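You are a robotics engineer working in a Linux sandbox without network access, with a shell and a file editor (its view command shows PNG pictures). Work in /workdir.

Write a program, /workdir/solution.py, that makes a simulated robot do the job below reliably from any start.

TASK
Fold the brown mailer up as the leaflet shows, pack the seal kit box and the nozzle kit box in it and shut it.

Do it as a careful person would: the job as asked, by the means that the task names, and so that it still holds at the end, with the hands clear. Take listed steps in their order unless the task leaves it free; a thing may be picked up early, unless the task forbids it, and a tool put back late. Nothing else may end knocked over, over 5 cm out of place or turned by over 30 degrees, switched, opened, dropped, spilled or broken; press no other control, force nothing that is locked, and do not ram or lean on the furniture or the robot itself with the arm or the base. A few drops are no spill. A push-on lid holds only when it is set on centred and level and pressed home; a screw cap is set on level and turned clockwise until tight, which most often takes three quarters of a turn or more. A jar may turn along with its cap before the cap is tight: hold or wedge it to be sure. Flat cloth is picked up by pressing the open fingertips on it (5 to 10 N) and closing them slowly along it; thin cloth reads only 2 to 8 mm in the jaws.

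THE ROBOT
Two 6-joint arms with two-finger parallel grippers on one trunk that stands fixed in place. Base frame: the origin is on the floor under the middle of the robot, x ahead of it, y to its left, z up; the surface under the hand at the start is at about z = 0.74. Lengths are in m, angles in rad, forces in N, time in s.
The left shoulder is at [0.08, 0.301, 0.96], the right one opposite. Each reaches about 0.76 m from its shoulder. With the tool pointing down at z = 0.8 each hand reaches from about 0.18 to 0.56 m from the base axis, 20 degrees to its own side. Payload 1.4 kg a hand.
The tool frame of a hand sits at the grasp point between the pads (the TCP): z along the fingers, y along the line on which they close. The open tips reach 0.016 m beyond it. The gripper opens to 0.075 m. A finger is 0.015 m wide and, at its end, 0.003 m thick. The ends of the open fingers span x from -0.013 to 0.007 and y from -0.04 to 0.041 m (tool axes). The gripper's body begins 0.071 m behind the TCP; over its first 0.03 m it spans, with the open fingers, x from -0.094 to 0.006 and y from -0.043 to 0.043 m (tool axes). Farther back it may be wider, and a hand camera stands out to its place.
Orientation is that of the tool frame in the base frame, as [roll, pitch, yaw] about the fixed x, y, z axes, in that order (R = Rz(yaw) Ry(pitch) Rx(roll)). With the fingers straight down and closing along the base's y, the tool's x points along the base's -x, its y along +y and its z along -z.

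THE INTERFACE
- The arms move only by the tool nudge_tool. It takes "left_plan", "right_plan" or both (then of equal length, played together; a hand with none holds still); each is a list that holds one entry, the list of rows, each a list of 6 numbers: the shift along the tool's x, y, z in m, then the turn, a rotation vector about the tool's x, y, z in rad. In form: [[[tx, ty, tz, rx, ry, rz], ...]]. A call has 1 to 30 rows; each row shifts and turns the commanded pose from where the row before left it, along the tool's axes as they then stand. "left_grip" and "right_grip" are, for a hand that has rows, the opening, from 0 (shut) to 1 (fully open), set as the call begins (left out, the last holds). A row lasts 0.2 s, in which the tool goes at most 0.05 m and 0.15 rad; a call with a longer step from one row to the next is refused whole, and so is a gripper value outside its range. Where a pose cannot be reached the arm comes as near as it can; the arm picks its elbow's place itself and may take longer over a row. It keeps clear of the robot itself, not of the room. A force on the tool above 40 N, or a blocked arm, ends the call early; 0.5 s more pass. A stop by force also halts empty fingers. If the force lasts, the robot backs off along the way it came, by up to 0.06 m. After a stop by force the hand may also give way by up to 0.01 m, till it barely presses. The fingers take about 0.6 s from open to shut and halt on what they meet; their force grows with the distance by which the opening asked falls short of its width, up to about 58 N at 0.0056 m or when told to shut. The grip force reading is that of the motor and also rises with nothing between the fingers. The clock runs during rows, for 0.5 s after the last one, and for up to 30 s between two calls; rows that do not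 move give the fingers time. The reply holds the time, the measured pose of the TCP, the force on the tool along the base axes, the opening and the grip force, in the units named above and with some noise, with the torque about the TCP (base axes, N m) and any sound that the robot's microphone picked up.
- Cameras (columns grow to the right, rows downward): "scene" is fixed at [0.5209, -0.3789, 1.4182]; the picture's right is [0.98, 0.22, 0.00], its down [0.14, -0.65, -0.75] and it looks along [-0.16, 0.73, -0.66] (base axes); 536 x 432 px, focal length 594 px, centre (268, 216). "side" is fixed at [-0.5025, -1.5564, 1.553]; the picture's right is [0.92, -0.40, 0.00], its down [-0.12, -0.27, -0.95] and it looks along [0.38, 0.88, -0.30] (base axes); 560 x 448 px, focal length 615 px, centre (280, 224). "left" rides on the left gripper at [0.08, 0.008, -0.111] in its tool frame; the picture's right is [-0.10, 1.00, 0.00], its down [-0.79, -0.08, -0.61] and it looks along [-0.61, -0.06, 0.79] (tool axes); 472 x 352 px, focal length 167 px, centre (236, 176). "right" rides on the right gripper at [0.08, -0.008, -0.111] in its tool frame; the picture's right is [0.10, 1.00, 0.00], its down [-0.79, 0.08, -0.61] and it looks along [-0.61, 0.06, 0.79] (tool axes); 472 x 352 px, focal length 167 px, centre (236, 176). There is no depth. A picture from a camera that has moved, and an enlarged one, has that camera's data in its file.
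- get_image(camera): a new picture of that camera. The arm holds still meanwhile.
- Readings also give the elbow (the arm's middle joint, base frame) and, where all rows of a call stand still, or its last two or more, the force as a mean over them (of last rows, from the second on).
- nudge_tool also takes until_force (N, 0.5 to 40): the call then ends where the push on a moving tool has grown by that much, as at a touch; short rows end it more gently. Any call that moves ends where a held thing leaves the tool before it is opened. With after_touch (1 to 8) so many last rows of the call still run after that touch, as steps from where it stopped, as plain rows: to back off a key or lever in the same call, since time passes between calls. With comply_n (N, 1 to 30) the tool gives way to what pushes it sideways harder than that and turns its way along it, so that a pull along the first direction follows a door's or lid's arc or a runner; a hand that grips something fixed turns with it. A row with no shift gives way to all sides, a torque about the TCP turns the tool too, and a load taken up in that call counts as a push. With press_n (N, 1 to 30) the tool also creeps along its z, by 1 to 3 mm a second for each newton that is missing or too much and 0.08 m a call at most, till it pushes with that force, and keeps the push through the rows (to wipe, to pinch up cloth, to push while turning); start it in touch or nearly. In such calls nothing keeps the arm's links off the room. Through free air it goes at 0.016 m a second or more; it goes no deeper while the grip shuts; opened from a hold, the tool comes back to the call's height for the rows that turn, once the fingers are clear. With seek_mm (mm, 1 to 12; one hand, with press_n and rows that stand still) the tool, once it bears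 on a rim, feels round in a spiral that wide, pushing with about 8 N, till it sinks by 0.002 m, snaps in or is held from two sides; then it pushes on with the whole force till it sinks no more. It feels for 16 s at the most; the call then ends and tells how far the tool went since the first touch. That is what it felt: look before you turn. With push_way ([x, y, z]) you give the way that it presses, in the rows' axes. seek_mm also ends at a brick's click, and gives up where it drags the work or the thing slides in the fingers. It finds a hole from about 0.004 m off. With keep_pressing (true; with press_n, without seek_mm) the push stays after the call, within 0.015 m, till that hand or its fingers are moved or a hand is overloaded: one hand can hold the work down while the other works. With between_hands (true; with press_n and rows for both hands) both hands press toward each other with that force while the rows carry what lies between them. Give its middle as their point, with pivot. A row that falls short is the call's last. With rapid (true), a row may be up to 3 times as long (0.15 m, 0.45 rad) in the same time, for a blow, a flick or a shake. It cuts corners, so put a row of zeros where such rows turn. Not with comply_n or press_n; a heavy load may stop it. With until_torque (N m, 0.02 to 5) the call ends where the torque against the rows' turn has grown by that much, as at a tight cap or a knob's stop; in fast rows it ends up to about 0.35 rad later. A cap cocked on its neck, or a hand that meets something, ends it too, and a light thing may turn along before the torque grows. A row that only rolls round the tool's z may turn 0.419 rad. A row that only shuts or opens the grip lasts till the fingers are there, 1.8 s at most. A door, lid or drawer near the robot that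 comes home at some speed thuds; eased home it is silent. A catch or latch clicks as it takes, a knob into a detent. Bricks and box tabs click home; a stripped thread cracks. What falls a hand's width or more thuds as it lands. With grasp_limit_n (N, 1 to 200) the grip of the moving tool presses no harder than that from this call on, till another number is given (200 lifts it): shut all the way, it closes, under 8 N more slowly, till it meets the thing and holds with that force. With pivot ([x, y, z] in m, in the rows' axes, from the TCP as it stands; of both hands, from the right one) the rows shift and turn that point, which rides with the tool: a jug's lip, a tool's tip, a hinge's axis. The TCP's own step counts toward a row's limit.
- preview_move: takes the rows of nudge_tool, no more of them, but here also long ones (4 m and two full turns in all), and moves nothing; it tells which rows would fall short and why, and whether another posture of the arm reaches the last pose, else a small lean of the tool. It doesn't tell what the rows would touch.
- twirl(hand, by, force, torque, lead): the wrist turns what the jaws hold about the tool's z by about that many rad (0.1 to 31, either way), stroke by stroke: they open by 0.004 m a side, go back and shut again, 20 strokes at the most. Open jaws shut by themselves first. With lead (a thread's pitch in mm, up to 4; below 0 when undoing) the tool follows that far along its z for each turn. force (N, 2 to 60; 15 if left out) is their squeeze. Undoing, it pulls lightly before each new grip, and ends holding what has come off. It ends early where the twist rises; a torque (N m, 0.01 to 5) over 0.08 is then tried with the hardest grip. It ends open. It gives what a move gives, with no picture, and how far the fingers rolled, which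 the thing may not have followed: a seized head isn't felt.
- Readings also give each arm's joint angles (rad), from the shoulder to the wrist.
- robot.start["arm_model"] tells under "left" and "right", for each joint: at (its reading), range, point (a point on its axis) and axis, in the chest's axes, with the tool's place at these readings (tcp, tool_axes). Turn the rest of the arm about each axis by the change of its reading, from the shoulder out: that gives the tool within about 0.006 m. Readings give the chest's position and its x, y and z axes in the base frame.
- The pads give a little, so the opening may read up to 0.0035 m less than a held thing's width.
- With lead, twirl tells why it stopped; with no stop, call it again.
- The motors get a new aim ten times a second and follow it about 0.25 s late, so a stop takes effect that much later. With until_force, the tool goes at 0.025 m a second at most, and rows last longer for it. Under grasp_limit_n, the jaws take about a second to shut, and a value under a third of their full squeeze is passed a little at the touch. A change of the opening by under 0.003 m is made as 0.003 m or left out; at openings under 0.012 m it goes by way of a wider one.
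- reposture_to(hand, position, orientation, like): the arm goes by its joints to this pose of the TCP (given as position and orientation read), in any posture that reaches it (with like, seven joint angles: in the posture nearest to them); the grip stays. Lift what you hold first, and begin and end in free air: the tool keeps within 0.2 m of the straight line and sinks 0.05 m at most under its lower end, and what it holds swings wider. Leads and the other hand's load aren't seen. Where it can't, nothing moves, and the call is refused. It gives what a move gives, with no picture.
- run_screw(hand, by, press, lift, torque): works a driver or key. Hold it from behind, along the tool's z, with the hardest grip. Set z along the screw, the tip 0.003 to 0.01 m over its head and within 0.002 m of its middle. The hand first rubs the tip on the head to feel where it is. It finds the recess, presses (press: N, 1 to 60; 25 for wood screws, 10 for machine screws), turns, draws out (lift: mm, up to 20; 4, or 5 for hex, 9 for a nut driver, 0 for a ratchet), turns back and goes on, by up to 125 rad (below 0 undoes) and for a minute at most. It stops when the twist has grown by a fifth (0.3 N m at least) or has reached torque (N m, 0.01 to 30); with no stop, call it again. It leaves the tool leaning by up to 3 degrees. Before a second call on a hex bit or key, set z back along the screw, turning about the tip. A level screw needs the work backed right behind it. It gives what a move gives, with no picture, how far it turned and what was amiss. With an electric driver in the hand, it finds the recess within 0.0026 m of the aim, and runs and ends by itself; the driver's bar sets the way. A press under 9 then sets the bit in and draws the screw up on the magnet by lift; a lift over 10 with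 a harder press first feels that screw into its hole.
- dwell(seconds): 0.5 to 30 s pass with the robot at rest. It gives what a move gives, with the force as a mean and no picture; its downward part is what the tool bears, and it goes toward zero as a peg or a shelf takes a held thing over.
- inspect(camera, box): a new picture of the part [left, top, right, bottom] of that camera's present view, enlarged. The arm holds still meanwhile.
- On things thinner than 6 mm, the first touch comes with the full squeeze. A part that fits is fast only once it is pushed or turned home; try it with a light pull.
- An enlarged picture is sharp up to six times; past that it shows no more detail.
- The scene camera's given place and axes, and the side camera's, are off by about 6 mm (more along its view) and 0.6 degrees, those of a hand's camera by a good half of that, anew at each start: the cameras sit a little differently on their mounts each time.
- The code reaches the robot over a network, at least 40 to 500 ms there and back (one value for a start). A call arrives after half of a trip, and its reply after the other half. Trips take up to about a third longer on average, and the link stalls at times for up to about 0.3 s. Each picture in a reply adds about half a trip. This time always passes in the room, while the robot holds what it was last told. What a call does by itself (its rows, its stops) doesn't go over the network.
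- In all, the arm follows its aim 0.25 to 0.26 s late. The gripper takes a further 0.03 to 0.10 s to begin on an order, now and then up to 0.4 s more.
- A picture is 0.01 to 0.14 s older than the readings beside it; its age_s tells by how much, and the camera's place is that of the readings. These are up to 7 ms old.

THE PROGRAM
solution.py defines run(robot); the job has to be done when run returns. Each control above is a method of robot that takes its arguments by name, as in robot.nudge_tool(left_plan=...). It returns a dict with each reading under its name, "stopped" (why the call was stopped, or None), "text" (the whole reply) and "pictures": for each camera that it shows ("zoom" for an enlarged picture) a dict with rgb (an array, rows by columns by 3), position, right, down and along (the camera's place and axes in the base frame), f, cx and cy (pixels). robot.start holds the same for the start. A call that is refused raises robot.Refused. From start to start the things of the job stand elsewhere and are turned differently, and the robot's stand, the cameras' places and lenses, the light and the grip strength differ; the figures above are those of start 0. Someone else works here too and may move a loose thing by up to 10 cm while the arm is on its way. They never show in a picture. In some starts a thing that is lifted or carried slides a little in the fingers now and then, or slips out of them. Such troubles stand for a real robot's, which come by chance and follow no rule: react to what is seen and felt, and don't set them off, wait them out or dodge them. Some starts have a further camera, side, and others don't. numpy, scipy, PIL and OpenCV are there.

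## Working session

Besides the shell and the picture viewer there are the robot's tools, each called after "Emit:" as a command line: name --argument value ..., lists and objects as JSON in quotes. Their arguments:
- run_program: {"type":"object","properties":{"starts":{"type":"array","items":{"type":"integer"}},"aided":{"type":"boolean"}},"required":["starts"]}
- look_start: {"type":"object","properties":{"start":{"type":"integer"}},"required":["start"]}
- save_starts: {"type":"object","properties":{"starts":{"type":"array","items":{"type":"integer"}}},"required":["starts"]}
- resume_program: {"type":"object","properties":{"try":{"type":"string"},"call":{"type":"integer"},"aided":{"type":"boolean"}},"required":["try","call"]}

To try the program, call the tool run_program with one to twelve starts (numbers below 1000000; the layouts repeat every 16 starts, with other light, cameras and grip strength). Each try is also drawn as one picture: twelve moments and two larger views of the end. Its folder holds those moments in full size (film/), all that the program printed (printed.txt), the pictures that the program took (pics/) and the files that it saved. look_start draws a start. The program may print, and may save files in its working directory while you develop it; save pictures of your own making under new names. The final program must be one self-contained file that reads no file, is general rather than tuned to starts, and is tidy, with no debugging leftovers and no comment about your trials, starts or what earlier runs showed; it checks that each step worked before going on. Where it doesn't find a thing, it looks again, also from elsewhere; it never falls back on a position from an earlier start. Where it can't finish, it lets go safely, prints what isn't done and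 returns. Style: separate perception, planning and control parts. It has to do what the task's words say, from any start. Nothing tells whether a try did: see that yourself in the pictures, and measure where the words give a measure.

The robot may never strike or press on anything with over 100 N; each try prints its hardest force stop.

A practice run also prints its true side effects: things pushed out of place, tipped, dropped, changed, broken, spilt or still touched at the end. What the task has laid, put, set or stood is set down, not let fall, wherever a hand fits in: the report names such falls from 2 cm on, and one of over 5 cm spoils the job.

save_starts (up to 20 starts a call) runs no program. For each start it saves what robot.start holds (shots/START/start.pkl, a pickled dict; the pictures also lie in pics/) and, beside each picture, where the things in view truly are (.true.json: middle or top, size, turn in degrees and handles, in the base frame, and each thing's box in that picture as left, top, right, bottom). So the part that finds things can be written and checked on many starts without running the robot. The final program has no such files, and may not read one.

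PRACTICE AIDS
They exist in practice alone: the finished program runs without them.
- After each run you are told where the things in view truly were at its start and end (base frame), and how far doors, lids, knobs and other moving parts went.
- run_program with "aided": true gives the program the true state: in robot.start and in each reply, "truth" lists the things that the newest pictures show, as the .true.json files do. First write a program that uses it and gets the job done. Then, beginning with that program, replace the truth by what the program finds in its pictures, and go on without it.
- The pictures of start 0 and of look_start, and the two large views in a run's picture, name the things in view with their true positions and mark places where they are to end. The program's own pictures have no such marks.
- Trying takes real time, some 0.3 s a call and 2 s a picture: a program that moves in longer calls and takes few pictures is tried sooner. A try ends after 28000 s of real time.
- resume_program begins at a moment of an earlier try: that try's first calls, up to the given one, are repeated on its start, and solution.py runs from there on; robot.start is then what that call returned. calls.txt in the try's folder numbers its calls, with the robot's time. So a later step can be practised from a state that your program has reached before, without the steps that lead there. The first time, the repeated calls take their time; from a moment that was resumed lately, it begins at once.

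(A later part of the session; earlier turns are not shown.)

```bash
cd /workdir && cat p/c_mailer.py && sed -n '/^class Strokes/,$p' p/f_plan.py
```

```text
# ======================================================================================
# Geometry: the mailer
# Its frame lies on the table under the middle of the floor panel: x to the right, y toward the lid.
# ======================================================================================

BOARD = 3.0
HALF_DEPTH, WALL_HEIGHT = 51.5, 63.1
EAR_X, OUTER_X, TOP_X, INNER_X, INNER_END = 85.0, 88.0, 151.3, 158.0, 218.4
LID_Y, WING_X, TUCK_Y, TUCK_END = 114.6, 76.5, 214.0, 271.0
SIDES = {"left": -1, "right": 1}
SHUT = {"lid": 92, "tuck": 88, "left wing": 91, "right wing": 91}


@dataclass
class Panel:
    """One stiff panel: its outline on the flat blank and the crease that joins it to its parent."""
    outline: np.ndarray
    parent: str = None
    hinge: tuple = (0, 0)
    outward: tuple = (0, 1)

    def __post_init__(self):
        self.outline = np.array(self.outline, float)
        if cv2.contourArea(self.outline.astype(np.float32), True) < 0:
            self.outline = self.outline[::-1]
        self.out, self.pivot = vec(*self.outward, 0), vec(*self.hinge, BOARD / 2)
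        self.axis = np.cross(self.out, Z)
        lattice = np.stack(grid(*[np.arange(-120, 120, 6)] * 2), 1) @ turn(Z, 17)[:2, :2] + self.outline.mean(0)
        inside = [p for p in lattice if cv2.pointPolygonTest(self.outline.astype(np.float32), p, True) > 2]
        flat = np.vstack([along_edges(self.outline, 4), np.reshape(inside, (-1, 2))])
        self.points = np.c_[flat, np.full(len(flat), BOARD / 2)]

    def covers(self, points):
        """Whether these points of the flat blank lie within the panel's hull."""
        sides = ConvexHull(self.outline).equations
        return (points @ sides[:, :2].T + sides[:, 2] < 0).all(-1)

    def fold(self, angle):
        return pose(self.pivot) @ turn(self.axis, angle) @ pose(-self.pivot)


def symmetric(half):
    return half + [(-x, y) for x, y in reversed(half)]


def make_panels():
    notch = [(11, -LID_Y), (9.5, -109.1), (5.5, -105.1), (.1, -103.6)]
    panels = {
        "floor": Panel(symmetric([(OUTER_X, -HALF_DEPTH), (OUTER_X, HALF_DEPTH)])),
        "front": Panel(symmetric([(85.3, -HALF_DEPTH), (85.3, -LID_Y)] + notch), "floor", (0, -HALF_DEPTH), (0, -1)),
        "back": Panel(symmetric([(85.3, HALF_DEPTH), (85.3, LID_Y), (77.5, LID_Y)]), "floor", (0, HALF_DEPTH)),
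        "lid": Panel(symmetric([(77.5, LID_Y), (77.5, 117.6), (77.5, 208), (77.5, 214.5), (72.3, 214.5)]), "back", (0, LID_Y)),
        "tuck": Panel(symmetric([(72.3, 214.5), (72.3, 250), (70.6, 257.5), (66, 264.5), (58.8, 269.3),
                                 (51.5, TUCK_END)]), "lid", (0, TUCK_Y))}
    ear = vec((85.3, 54.7), (131.8, 54.7), (131.8, 96.5), (107, 111), (85.3, 112.3))
    wing = vec((77.5, 117.6), (84, 118.1), (92.5, 120.7), (103.7, 127.7), (113, 136), (121.8, 146.5),
               (130.6, 159.5), (130.6, 188.5), (77.5, 208))
    outer = vec((OUTER_X, -53), (TOP_X, -53), (TOP_X, -48.6), (TOP_X, 48.6), (TOP_X, 53), (OUTER_X, 53))
    top = vec((TOP_X, -48.6), (INNER_X, -48.3), (INNER_X, 48.3), (TOP_X, 48.6))
    inner = vec((INNER_X, -48.3), (INNER_END, -45.6), (INNER_END, -10.5), (221.2, -8), (221.2, 8),
                (INNER_END, 10.5), (INNER_END, 45.6), (INNER_X, 48.3))
    for side, s in SIDES.items():
        for name, outline, parent, hinge_x in [
                ("front ear", ear * (1, -1), "front", EAR_X), ("back ear", ear, "back", EAR_X),
                ("wing", wing, "lid", WING_X), ("outer", outer, "floor", OUTER_X),
                ("top", top, side + " outer", TOP_X), ("inner", inner, side + " top", INNER_X)]:
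            panels[f"{side} {name}"] = Panel(outline * (s, 1), parent, (s * hinge_x, 0), (s, 0))
    return panels


PANELS = make_panels()


def panel_poses(angles):
    """Where each panel of the flat blank has gone at these crease angles, in the mailer's frame.

    An entry "place" among the angles moves the whole mailer.
    """
    poses = {"floor": angles.get("place", np.eye(4))}
    for name, panel in PANELS.items():
        if panel.parent:
            angle = angles.get(name, 0)
            poses[name] = poses[panel.parent] @ panel.fold(angle) if angle else poses[panel.parent]
    return poses


def card_points(angles, names=PANELS):
    poses = panel_poses(angles)
    return np.vstack([np.zeros((0, 3))] + [apply(poses[name], PANELS[name].points) for name in names])


class Strokes:
    """Candidates for one stroke of a hand, in the mailer's frame. Axis 0 counts candidates, axis 1 stations.

    `states` are the crease angles at each station. The fingertips may touch the panels in `touched`,
    and the whole fingers those in `held`. `press` is the most that the hand pushes down.
    """
    tools: np.ndarray
    openings: np.ndarray
    states: list
    cost: np.ndarray
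    touched: tuple = ()
    held: tuple = ()
    notes: dict = field(default_factory=dict)
    press: float = 0

    def __post_init__(self):
        self.openings = np.broadcast_to(self.openings, self.tools.shape[:2]).astype(float)
        self.cost = np.broadcast_to(self.cost, len(self.tools)).astype(float)

    def __len__(self):
        return len(self.tools)

    def __getitem__(self, which):
        return replace(self, tools=self.tools[which], openings=self.openings[which], cost=self.cost[which],
                       notes={name: values[which] for name, values in self.notes.items()})

    def keep(self, room, least, enough, weight):
        """Drops the candidates with too little room and charges the others for what they lack."""
        return replace(self, cost=self.cost + weight * (1 - np.minimum(room / enough, 1)) ** 2)[room >= least]

    def __add__(self, other):
        def both(a, b):
            return np.concatenate([a, b])
        return replace(self, tools=both(self.tools, other.tools), openings=both(self.openings, other.openings),
                       cost=both(self.cost, other.cost), notes={name: both(self.notes[name], other.notes[name]) for name in self.notes})

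    def best(self, count):
        return self[np.argsort(self.cost)[:count]]

    def thinned(self, count):
        """So many of the candidates: most of the cheap ones and fewer of the dear."""
        if len(self) <= count:
            return self
        shuffled = np.random.default_rng(0).permutation(len(self))
        share = np.linspace(0, 1, count) ** 2
        return self[shuffled[np.argsort(self.cost[shuffled], kind="stable")][np.arange(count) + (share * (len(self) - count)).astype(int)]]


def card_room(strokes, slack):
    """The room between each candidate's hand and the card that it should not touch; exact down to `slack` below nothing."""
    room = np.full(len(strokes), np.inf)
    for station in np.argsort(-np.abs(np.arange(len(strokes.states)) - len(strokes.states) / 2)):
        alive = np.flatnonzero(room + slack >= 1)
        state = strokes.states[station]
        others = [name for name in PANELS if name not in strokes.touched + strokes.held]
        apart_from, touched, everything = card_points(state, others), card_points(state, strokes.touched), card_points(state)[::3]
        for some in np.array_split(alive, len(alive) // 200 + 1) if len(alive) else ():
            tools = strokes.tools[some, station]
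            fingers = finger_parts(tools, strokes.openings[some, station])
            tips = cKDTree(np.vstack([place_of(places) for _, places in fingers]))
            near = np.vstack([apart_from[tips.query(apart_from, distance_upper_bound=125)[0] < 125],
                              touched[tips.query(touched)[0] > 18]])
            room[some] = np.min([room[some], parts_distance(fingers, near) - BOARD / 2,
                                 (PALM.distance(tools, everything) - BOARD / 2) * .6 - 1], 0)
    return room


def clear_of_card(strokes, slack=0):
    """The candidates whose hand touches the card only where it should, or elsewhere bends it by `slack` at the most."""
    return strokes.keep(card_room(strokes, slack) + slack, 1, 8, 3)


def mostly_clear_of_card(strokes):
    """The candidates that are clear of the card; where there are hardly any, also those that brush it."""
    for slack in (0, 3, 6, 10):
        clear = clear_of_card(strokes, slack)
        if len(clear) >= 6:
            break
    return clear


def within_reach(strokes, hand, mailer):
    margin = joint_margin(solve(hand, mailer @ strokes.tools)).min(1)
    return strokes.keep(margin, .08, .3, 1.5)


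def pressing_parts(hand, q, opening, press):
    """The arm as it is told to go, so as to push down with this force."""
    return arm_parts(hand, command_for(hand, q, -press * Z), opening)


def clear_of_room(strokes, hand, scene):
    q = solve(hand, scene.mailer @ strokes.tools)
    room = room_clearance(arm_parts(hand, q, strokes.openings), scene.ground)
    if strokes.press:
        room = np.minimum(room, above_trunk(parts_points(pressing_parts(hand, q, strokes.openings, strokes.press))) + 6)
    return strokes.keep(room.min(1), 0, 15, 1.5)


def arm_clear_of_card(strokes, hand, scene):
    room = np.full(len(strokes), np.inf)
    for station, state in enumerate(strokes.states):
        parts = arm_parts(hand, solve(hand, scene.mailer @ strokes.tools[:, station]), 0.0)
        room = np.minimum(room, parts_distance(parts[3:], apply(scene.mailer, card_points(state)[::7])))
    return strokes.keep(room, 8, 20, 1)


def feasible(strokes, hand, scene):
    """The candidates that this arm can make, cheapest first."""
    for tool in (tool for failed, tool in scene.failures if failed == hand):
        strokes = replace(strokes, cost=strokes.cost + 1.2 * np.exp(-(carry_length(tool, scene.mailer @ strokes.tools[:, 0]) / 50) ** 2))
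    strokes = clear_of_room(within_reach(strokes, hand, scene.mailer).thinned(300), hand, scene)
    return arm_clear_of_card(strokes, hand, scene).best(300)


def rough_cost(strokes, hand, places, ground):
    """A quick guess at what the cheapest candidate costs with the mailer at each of these places."""
    strokes, costs = strokes.thinned(70), []
    stations = np.unique(np.linspace(0, len(strokes.states) - 1, 5).round().astype(int))
    marks = vec((-94, -43, -87), (-94, 43, -87), (102, 0, -120), (-44, 0, -211), (-75, 0, -260))
    for some in np.array_split(places, len(places) // 200 + 1):
        tools = some[:, None, None] @ strokes.tools[:, stations]
        margin, points = joint_margin(solve(hand, tools)).min(-1), apply(tools, marks)
        room = np.minimum(ground.clearance(points), above_trunk(points)).min(-1)
        cost = strokes.cost + 1.5 * (1 - np.minimum(margin / .3, 1)) ** 2
        costs.append(np.where((margin > .1) & (room > 5), cost, np.inf).min(1, initial=np.inf))
    return np.concatenate(costs)


def swept_points(strokes, hand, mailer, until=None):
    """Points on the arm through the stations of the first candidate."""
    q, openings = solve(hand, mailer @ strokes.tools[0, :until]), strokes.openings[0, :until]
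    return arm_points(arm_parts(hand, q, openings), strokes.press and pressing_parts(hand, q[-1], openings[-1], strokes.press))


def clear_of_arm(strokes, hand, mailer, other_arm):
    q, openings = solve(hand, mailer @ strokes.tools[:, 0]), strokes.openings[:, 0]
    gap = np.minimum(arm_gap(arm_parts(hand, q, openings), other_arm), arm_gap(pressing_parts(hand, q, openings, strokes.press), other_arm, False))
    return strokes.keep(gap, 0, 20, 1.5)


@dataclass
class Choice:
    """The hand and the candidate for a step, and the candidate with which the other hand holds the card."""
    hand: str
    stroke: Strokes
    hold: Strokes = None
    among: int = 100        # how many candidates this hand had to choose from

    @property
    def cost(self):
        return self.stroke.cost[0] + (self.hold.cost[0] if self.hold else 0)

    @property
    def notes(self):
        return {name: values[0] for name, values in self.stroke.notes.items()}


def cheapest(choices):
    return min((choice for choice in choices if choice and choice.stroke), key=lambda choice: choice.cost, default=None)


@dataclass
class Step:
    """One step of the job, planned for the shape that the mailer has at `angles`.

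    Each kind of step gives its candidates (`strokes`), the angles that it should leave (`outcome`),
    and whether the scene shows that it is `done`.
    """
    angles: dict = field(default=None, kw_only=True)
    HELD_UNTIL = None       # the station from which on the other hand need not hold the card
    PRESS, PINNED = 0, 18   # the forces with which the hand that makes the step, and the other, press the card down
    SHOWS = True            # whether pictures can tell that the step is still to be made
    SLOPE = 36              # how steeply the hands' cameras look down to tell what has come of it

    def holds(self, states):
        """Candidates for the other hand, if it has to hold the card meanwhile."""
        return None

    def outcome(self):
        return {}

    @cached_property
    def options(self):
        strokes = self.strokes()
        holds = self.holds(strokes.states)
        return mostly_clear_of_card(replace(strokes.thinned(6000), press=self.PRESS)), holds and mostly_clear_of_card(replace(holds, press=self.PINNED))

    def rate(self, places, scene):
        """A quick guess at the step's cost with the mailer at each of these places."""
        (strokes, holds), costs = self.options, [np.full(len(places), np.inf)]
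        for hand in HANDS if strokes else ():
            cost = rough_cost(strokes, hand, places, scene.ground)
            if holds:
                crossing = MIRROR[hand] * (places[:, 1, :3] @ place_of(strokes.tools).reshape(-1, 3).mean(0))
                cost += np.maximum(crossing - 30, 0) / 20
                alive = np.isfinite(cost)
                cost[alive] += rough_cost(holds.thinned(25), OTHER[hand], places[alive], scene.ground).clip(max=3)
            costs.append(cost)
        return np.min(costs, 0)

    def choose(self, scene):
        """The cheapest way to make the step, if there is one."""
        (strokes, holds), choices = self.options, []
        for hand in HANDS:
            options = feasible(strokes, hand, scene)
            if holds is None or not options:
                choices += [Choice(hand, options[:1], None, len(options))] if options else []
                continue
            holders = feasible(holds, OTHER[hand], scene).thinned(120)
            for number in np.unique(np.geomspace(1, len(options), 12).astype(int) - 1) if holders else ():
                option = options[number:number + 1]
                if all(option.cost[0] + holders.cost[0] < choice.cost for choice in choices):
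                    swept = swept_points(option, hand, scene.mailer, self.HELD_UNTIL)
                    hold = clear_of_arm(holders, OTHER[hand], scene.mailer, swept).best(1)
                    choices += [Choice(hand, option, hold, len(options))] if hold else []
        return cheapest(choices)


# ======================================================================================
# Planning: where to look from
# ======================================================================================

def in_sight(cameras, points, opening=0):
    """The share of these points that a hand's camera sees past its own fingers."""
    local = apply(inverse(cameras), points)
    across, down = np.moveaxis(local[..., :2] / np.maximum(local[..., 2:], 1), -1, 0)
    lowest = np.select([np.abs(across) > .95, np.abs(across) < opening / 280], [.6, .35], -.14)
    return ((np.abs(across) < 1.3) & (down > -1) & (down < lowest)).mean(-1)


def free_poses(hand, low, high, most_lean, count):
    """Hand poses of all sorts within a box that the arm reaches easily."""
    random, (axes, _) = np.random.default_rng(0), attitudes(most_lean)
    tools = pose(random.uniform(low, high, (count, 3)), random.choice(axes, count))
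    return tools[joint_margin(solve(hand, tools)) > .16]


def survey_poses(hand, mount, router, blank, count):
    """Poses, as unlike each other as can be, from which a hand's camera sees much of the flat blank."""
    outline = apply(blank, OUTLINES[1:].reshape(-1, 3)[::3])
    middle = (outline.mean(0) * 2 + (380, 0, TABLE_Z)) / 3
    tools = free_poses(hand, (250, middle[1] - 230, TABLE_Z + 75), middle + (170, 230, 190), 50, 12000)
    tools = tools[np.argsort(-in_sight(tools @ mount, outline) + np.linalg.norm(place_of(tools) - middle, axis=1) / 1500)[:len(tools) // 5]]
    tools = tools[router.clearance(solve(hand, tools)) > 23]
    if len(tools) < count:
        raise Trouble(f"the {hand} hand cannot look at the blank")
    q, chosen = solve(hand, tools) * (2.5, 1.5, 1.2, 1.2, 1.2, .7), [0]
    while len(chosen) < count:
        chosen.append(np.linalg.norm(q[:, None] - q[chosen], axis=-1).min(1).argmax())
    return tools[sorted(chosen, key=lambda number: q[number, 5])]


def lookout(hand, mount, router, target, watcher, slope):
    """A pose at its own side from which a hand's camera looks down on these points without hiding them from the watcher."""
    middle, height = (target.min(0) + target.max(0)) / 2, TABLE_Z + np.interp(slope, (15, 36), (40, 110))
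    aside = middle[1] - MIRROR[hand] * 440
    tools = free_poses(hand, (210, aside - 110, height), (480, aside + 110, height + 130), 40, 12000)
    eyes = place_of(tools @ mount) - middle
    cost = (6 * (1 - in_sight(tools @ mount, target[::len(target) // 30 + 1])) + ((np.linalg.norm(eyes, axis=1) - 480) / 120) ** 2 +
            ((np.degrees(np.arcsin(unit(eyes)[:, 2])) - slope) / (.4 * slope)) ** 2 + 2 * (1 + tools[:, 2, 2]) + (solve(hand, tools)[:, 5] / 2) ** 2)
    tools, cost = tools[np.argsort(cost)[:250]], np.sort(cost)[:250]
    q, target = solve(hand, tools), target[::len(target) // 60 + 1]
    sight_lines = np.linspace(target, target + 520 * unit(watcher - target), 14).reshape(-1, 3)
    cost += np.where(router.clearance(q) > 23, 0, np.inf) + 4 * (parts_distance(arm_parts(hand, q, FULL_OPENING), sight_lines) < 12)
    if not np.isfinite(cost).any():
        raise Trouble(f"the {hand} arm has no place to wait")
    return tools[cost.argmin()]
```

```bash
cd /workdir && cat dry.py dryall.sh; cat dev/harness.py | head -220; ls runs/093_start78/*.st runs/093_start84/*.st
```

```text
#!/usr/bin/env python3
"""dry.py STATE [stop]: kinematic dry run of the whole job from a saved state; the card does what is planned"""
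import sys,pickle,os,glob
st=os.path.abspath(sys.argv[1]); out='/tmp/dry_'+st.split('/')[-2]; os.makedirs(out,exist_ok=True); os.chdir(out)
exec(compile(''.join(open(f).read() for f in sorted(glob.glob('/workdir/p/[a-z]_*.py')))+open('/workdir/dev/harness.py').read(),'all','exec'))
d=pickle.load(open(st,'rb'))
class Fake:
    class Refused(Exception): pass
    def __init__(s):
        s.c={h:d['aim'][h]@pose(-16*Z) for h in HANDS}; s.w={h:w/1000 for h,w in d['w'].items()}; s.start=s.rep()
    def rep(s):
        r={'stopped':None,'text':'time'}
        for h in HANDS: r.update({h+'_position':place_of(s.c[h])/1000,h+'_orientation':Rotation.from_matrix(s.c[h][:3,:3]).as_euler('xyz'),h+'_gripper_width':s.w[h]})
        return r
    def nudge_tool(s,**k):
        for h in HANDS:
            if h+'_grip' in k:
                s.w[h]=k[h+'_grip']*.075
                if k[h+'_grip']==0: s.w[h]=.045 if k.get('grasp_limit_n')==20 else .002 if k.get('grasp_limit_n')==40 or 'back wall' in Dev.step else 0
                if k.get("grasp_limit_n")==9 and s.w[h]>.04: s.w[h]=.06
            for row in k.get(h+'_plan',[[]])[0]: s.c[h]=s.c[h]@pose(np.array(row[:3])*1000,from_rotvec(row[3:]))
        return s.rep()
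    def __getattr__(s,n): return lambda **k: s.rep()
give=lambda *a:np.zeros(6)
def pinch(self,hand,what,force=40): self.arms.grip(hand,3)
Hands.pinch=pinch
Job.check=lambda *a:None
Job.find_mailer=lambda self,*a:self.hands.park_both()
Job.spot=lambda *a:True
kit_gone=lambda *a:False
Eyes.view=lambda *a:None
Dev.dry=True
j=restore(Fake(),d); Dev.stop=int(sys.argv[2]) if len(sys.argv)>2 else 99
try: whole(j)
except Stop: pass
except Trouble as e: log('ABORT',e)
except Exception: log('ABORT',traceback.format_exc()[-1200:])
log('calls',Dev.n,'took',time.time()-Dev.t0)
print(''.join(l for l in open('log.txt') if 'saved' not in l))
#!/bin/bash
# dryall.sh STATES...: dry runs, two at a time; results in /tmp/dry_*/log.txt
export OMP_NUM_THREADS=1 OPENBLAS_NUM_THREADS=1
printf '%s\n' "$@" | xargs -P2 -I{} sh -c './dry.py {} >/dev/null 2>&1'
# ---------------- development harness ----------------
import pickle,base64,zlib,time,traceback
np.set_printoptions(precision=1,suppress=True,linewidth=200,legacy='1.25')
LOG=open('log.txt','w')
def log(*a): print(*[round(float(x),2) if isinstance(x,(float,np.floating)) else x for x in a],file=LOG,flush=True)
TNAME={'front wall':'front','back wall':'back','lid':'lid','tuck flap':'tuck'}
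for _s in SIDES: TNAME.update({f'{_s} front ear':f'{_s} front ear',f'{_s} back ear':f'{_s} back ear',f'{_s} outer wall':f'{_s} outer',f'{_s} wall top':f'{_s} top',f'{_s} inner wall':f'{_s} inner',f'{_s} lid wing':f'{_s} wing'})
def short(n): return ''.join(w[0] for w in n.split()) if ' ' in n else n
def xyw(M): return np.r_[place_of(M)[:2],yaw_of(M)]
class Dev:
    T=np.eye(4); n=0; k=0; things={}; tilt=0; cams={}; truth=[]; aided=False; watch=(); step=None; passed=0; looks=0; angles={}; dry=False; t0=time.time(); use_truth=True; stop=99
_call=Arms.call
def call(self,name,**kw):
    r=_call(self,name,**kw); Dev.n+=1
    if r['pictures'] if 'pictures' in r else False: Dev.truth=Dev.truth+r.get('truth',[])
    extra=[l for l in r['text'].split('\n') if not l.startswith(('time','left_','right_','chest','stops so','head pan')) and 'joints allow' not in l]
    if extra and name in('nudge_tool','dwell'): log('   !',Dev.n,' | '.join(extra)[:200])
    return r
Arms.call=call
def absorb(truth,scene):
    pts={};M=None
    for t in truth:
        n=t['name']
        if n=='brown mailer': M=t
        elif n[13:] in TNAME: p=TNAME[n[13:]]; scene.angles[p]=t['now']; pts[p]=np.array(t['pivot'])*1000
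        elif 'mailer' not in n and 'centre' in t: Dev.things[n if 'kit' in n else n+str(np.round(t['centre'][:2],2))]=t
    Dev.seen=set(pts)
    if M is None: return
    def known(p): return p=='floor' or p in pts and known(PANELS[p].parent)
    pts=[(p,v) for p,v in pts.items() if known(p) and 'ear' not in p and 'wing' not in p]
    P=panel_poses(scene.angles); Dev.tilt=M['tilt']
    A=np.array([[0,0,0]]+[apply(P[p],PANELS[p].pivot) for p,_ in pts]); B=np.array([np.array(M['centre'])*1000]+[b for _,b in pts])
    x=least_squares(lambda x:np.r_[(apply(on_table(*x),A)-B)[:,:2].ravel(),wrap(x[2]-M['yaw'])],[*B[0,:2],M['yaw']],loss='soft_l1').x
    scene.mailer=Dev.T@on_table(*x)
def true_kit(n):
    t=Dev.things[n]; return Dev.T@on_table(*np.array(t['centre'][:2])*1000,t['yaw'])
def true_scene(scene):
    s=Scene(scene.mailer,dict(scene.angles),None); absorb(Dev.truth,s); return s
def changes(s,since):
    D=inverse(since.mailer)@s.mailer
    return f'dM={xyw(D)} '+(f'tilt={Dev.tilt} ' if Dev.tilt>1 else '')+' '.join(f'{short(k)}={v:.0f}' for k,v in s.angles.items() if abs(v-Dev.angles.get(k,0))>1.9)
_view=Eyes.view
def view(self,name,points=None,spread=None):
    v=_view(self,name,points,spread); v.name=name; return v
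Eyes.view=view
_init=View.__init__
def vinit(self,picture,*a): _init(self,picture,*a); self.picture={k:picture[k] for k in('rgb','f','cx','cy')}
View.__init__=vinit
def dump(views,**kw):
    pickle.dump(dict(views=[({**v.picture,'rgb':cv2.imencode('.png',v.picture['rgb'])[1]},v.camera,v.spread,v.name) for v in views],**kw),open(f'look{Dev.looks:02d}.pkl','wb')); Dev.looks+=1
def report(self,views,guesses,loose,fit):
    sc=self.scene; s=Scene(fit.mailer,fit.angles,None); out=''
    if Dev.aided:
        t=true_scene(s); e=xyw(inverse(t.mailer)@s.mailer); out=f'ERR {e} '+' '.join(f'{short(k)}{v-t.angles[k]:+.0f}' for k,v in s.angles.items() if abs(v-t.angles[k])>3.5); Dev.truth=[]
    dump(views,guesses=guesses,loose=loose,step=Dev.step); Dev.tilt=0
    log(f'   look{Dev.looks-1} [{Dev.n}] t={time.time()-Dev.t0:.0f} ag={fit.agreement:.2f}/{fit.count}',changes(s,sc),out); Dev.angles=dict(s.angles)
_views=Job.views
def views(self,points=None): Dev.truth=[]; return _views(self,points)
Job.views=views
def snap(self,lab,cams=('scene',),c=None,half=None):
    Dev.truth=[]; P=card_points(self.scene.angles); c=(P.min(0)+P.max(0))/2 if c is None else c; half=half or np.ptp(P,axis=0).max()*.6
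    for cam in cams:
        if cam in HANDS: r=self.arms.call('get_image',camera=cam); im=r['pictures'][cam]['rgb']
        else:
            T,f,W,H=Dev.cams[cam]; d=apply(inverse(T)@self.scene.mailer,vec(*c)); u=vec(W,H)/2+f*d[:2]/d[2]; hw=f*half/d[2]
            r=self.arms.call('inspect',camera=cam,box=[int(max(0,u[0]-hw)),int(max(0,u[1]-hw*.8)),int(min(W,u[0]+hw)),int(min(H,u[1]+hw*.8))]); im=r['pictures']['zoom']['rgb']
        im=cv2.resize(im,(480,384),interpolation=cv2.INTER_AREA); cv2.putText(im,f'{Dev.n} {lab}',(4,18),0,.6,(255,255,0),2)
        cv2.imwrite(f's{Dev.k:03d}.png',im[...,::-1]); Dev.k+=1
def note(self,lab):
    if Dev.dry: return
    a=self.arms; Mi=inverse(self.scene.mailer); out=''
    if lab=='trouble' or any(w in Dev.step for w in Dev.watch):
        snap(self,lab,('side',) if 'side' in Dev.cams and Dev.side else ('scene',)); out=changes(true_scene(self.scene),self.scene) if Dev.aided else ''
    log(f'   [{Dev.n}]',lab,*[f"{h[0].upper()} err{Mi[:3,:3]@place_of(a.tool(h)-a.last[h].tool)} w{a.opening(h):.1f}" for h in HANDS if all(max(apart(a.last[h].tool,v[1]))>3 for v in self.lookouts.values())],out)
Dev.side=True
Hands.note=note
_attempt=Job.attempt
def attempt(self,step,choice): Dev.step=step.name; return _attempt(self,step,choice)
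Job.attempt=attempt
class Stop(Exception): pass
def passed(self,step):
    Dev.passed+=1; save(self,f'{Dev.passed:02d}')
    if Dev.passed>=Dev.stop: raise Stop()
Job.passed=passed
def save(self,name):
    a=self.arms; sc=self.scene
    pickle.dump(dict(dev={k:getattr(Dev,k) for k in('n','things','cams','T','passed','angles','aided','looks')},aim=a.aim,last={h:w.__dict__ for h,w in a.last.items()},models={h:m.__dict__ for h,m in a.models.items()},grips=a.grips,
        mailer=sc.mailer,angles=sc.angles,w={h:a.opening(h) for h in HANDS},ground=(sc.bare.heights.astype('f4'),sc.bare.table),
        kits=[(k.place,k in sc.kits) for k in self.kits],cam=self.eyes.scene_camera,casts={n:c.shares for n,c in self.eyes.casts.items()},lookouts=self.hands.lookouts,
        lenses={n:{**{k:p[k] for k in('f','cx','cy')},'rgb':p['rgb'].shape[:2]} for n,p in self.eyes.lenses.items()}),open(name+'.st','wb'))
    log('   saved',name,'call',Dev.n)
def restore(robot,d):
    a=Arms.__new__(Arms); a.robot,a.reading,a.clicks,a.grips,a.effort=robot,robot.start,0,d['grips'],1.
    for k,v in d['dev'].items(): setattr(Dev,k,v)
    a.aim=d['aim']; a.rests=dict.fromkeys(HANDS,0); a.last={h:Way(**w) for h,w in d['last'].items()}; a.models={}
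    for h,m in d['models'].items(): a.models[h]=ArmModel(h,None); a.models[h].__dict__.update(m)
    j=Job.__new__(Job); j.arms=a; j.eyes=Eyes.__new__(Eyes); j.eyes.arms,j.eyes.scene_camera=a,d['cam']; j.eyes.casts={n:Cast() for n in d['lenses']}
    for n,s in d.get('casts',{}).items(): j.eyes.casts[n].shares=s
    j.eyes.lenses={n:{**p,'rgb':np.zeros(p['rgb'],bool)} for n,p in d['lenses'].items()}
    j.kits=kit_boxes(); j.to_do=[0]*40; j.placed,j.lies_flat=None,True
    for k,(p,_) in zip(j.kits,d['kits']): k.place=p
    j.scene=Scene(d['mailer'],d['angles'],Ground(*d['ground']),[k for k,(_,out) in zip(j.kits,d['kits']) if out])
    j.hands=Hands(a,j.eyes,j.scene); j.hands.lookouts=d['lookouts']
    if 'left_position' not in a.reading: a.wait(.5)
    return j
def setup(robot):
    if STATE: return restore(robot,pickle.loads(zlib.decompress(base64.b64decode(STATE))))
    j=Job(robot); t=time.time(); Dev.aided='truth' in robot.start
    Dev.cams={k:(picture_pose(p),p['f'],p['rgb'].shape[1],p['rgb'].shape[0]) for k,p in robot.start['pictures'].items() if k not in HANDS}
    j.survey(); log('survey took',time.time()-t,'sim',j.arms.reading['time'])
    if Dev.aided:
        s=Scene(None,{},None); absorb(robot.start['truth'],s); first=s.mailer; absorb(Dev.truth[-60:],s); log('moved',xyw(s.mailer)-xyw(first))
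        Dev.T=j.scene.mailer@inverse(s.mailer); log('frame',xyw(j.scene.mailer)-xyw(s.mailer))
        for k in j.kits:
            if k.name in Dev.things: e=xyw(inverse(true_kit(k.name))@k.place); log(k.name,'error',e[:2],wrap(e[2],180))
    save(j,'00')
    return j
def whole(j):
    skip=Dev.passed
    for stage in stages(j.kits):
        if skip<len(stage): j.work(stage[skip:])
        skip=max(skip-len(stage),0)
    log('FINISHED')
    if not Dev.dry: snap(j.hands,'end',('scene',)); s=true_scene(j.scene); log('END',*[f'{short(k)}={s.angles[k]:.0f}' for k in CREASES if k in Dev.seen])
def run(robot):
    j=None
    try: j=setup(robot); main(j)
    except Stop: log('stopped')
    except Exception as e: log('ABORT',traceback.format_exc()[-900:] if not isinstance(e,Trouble) else e)
    log('took',time.time()-Dev.t0)

def watched(self,views,guesses,fit):
    if Dev.dry: return
    out=''
    if Dev.aided:
        t=true_scene(self.scene); hand='left' if views[1].name=='right' else 'right'; a=self.arms; Dev.truth=[]
        T=inverse(t.mailer)@a.tool(hand); P=panel_poses(t.angles); tips=sorted([apply(T,(0,s*a.opening(hand)/2,0)) for s in (1,-1)],key=lambda p:p[1])
        out=f"true {t.angles['lid']:.0f},{t.angles['tuck']:.0f} r{apply(inverse(P['tuck']),tips[0])[1]-TUCK_Y:.0f} r2{apply(inverse(P['lid']),tips[1])[1:]-(TUCK_Y,0)}"
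    if Dev.aided: dump(views,guesses=[(self.scene.mailer,g) for g in guesses],loose=['lid','tuck'],truth=(t.mailer,t.angles))
    if Dev.film:
        im=cv2.resize(views[1].picture['rgb'],(400,320),interpolation=cv2.INTER_AREA); cv2.putText(im,f"{Dev.n} {guesses[0]['lid']:.0f},{guesses[0]['tuck']:.0f}",(4,18),0,.6,(255,255,0),2)
        cv2.imwrite(f's{Dev.k:03d}.png',im[...,::-1]); Dev.k+=1
    log(f"   seen {fit.angles['lid']:.0f},{fit.angles['tuck']:.0f} ag={fit.agreement:.2f}/{fit.count}/{fit.doubts.max():.1f} dy={xyw(inverse(self.scene.mailer)@fit.mailer)[1]:.0f}",out)
Hands.watched=watched; Dev.film=False
runs/093_start78/00.st
runs/093_start84/00.st
runs/093_start84/01.st
runs/093_start84/02.st
```

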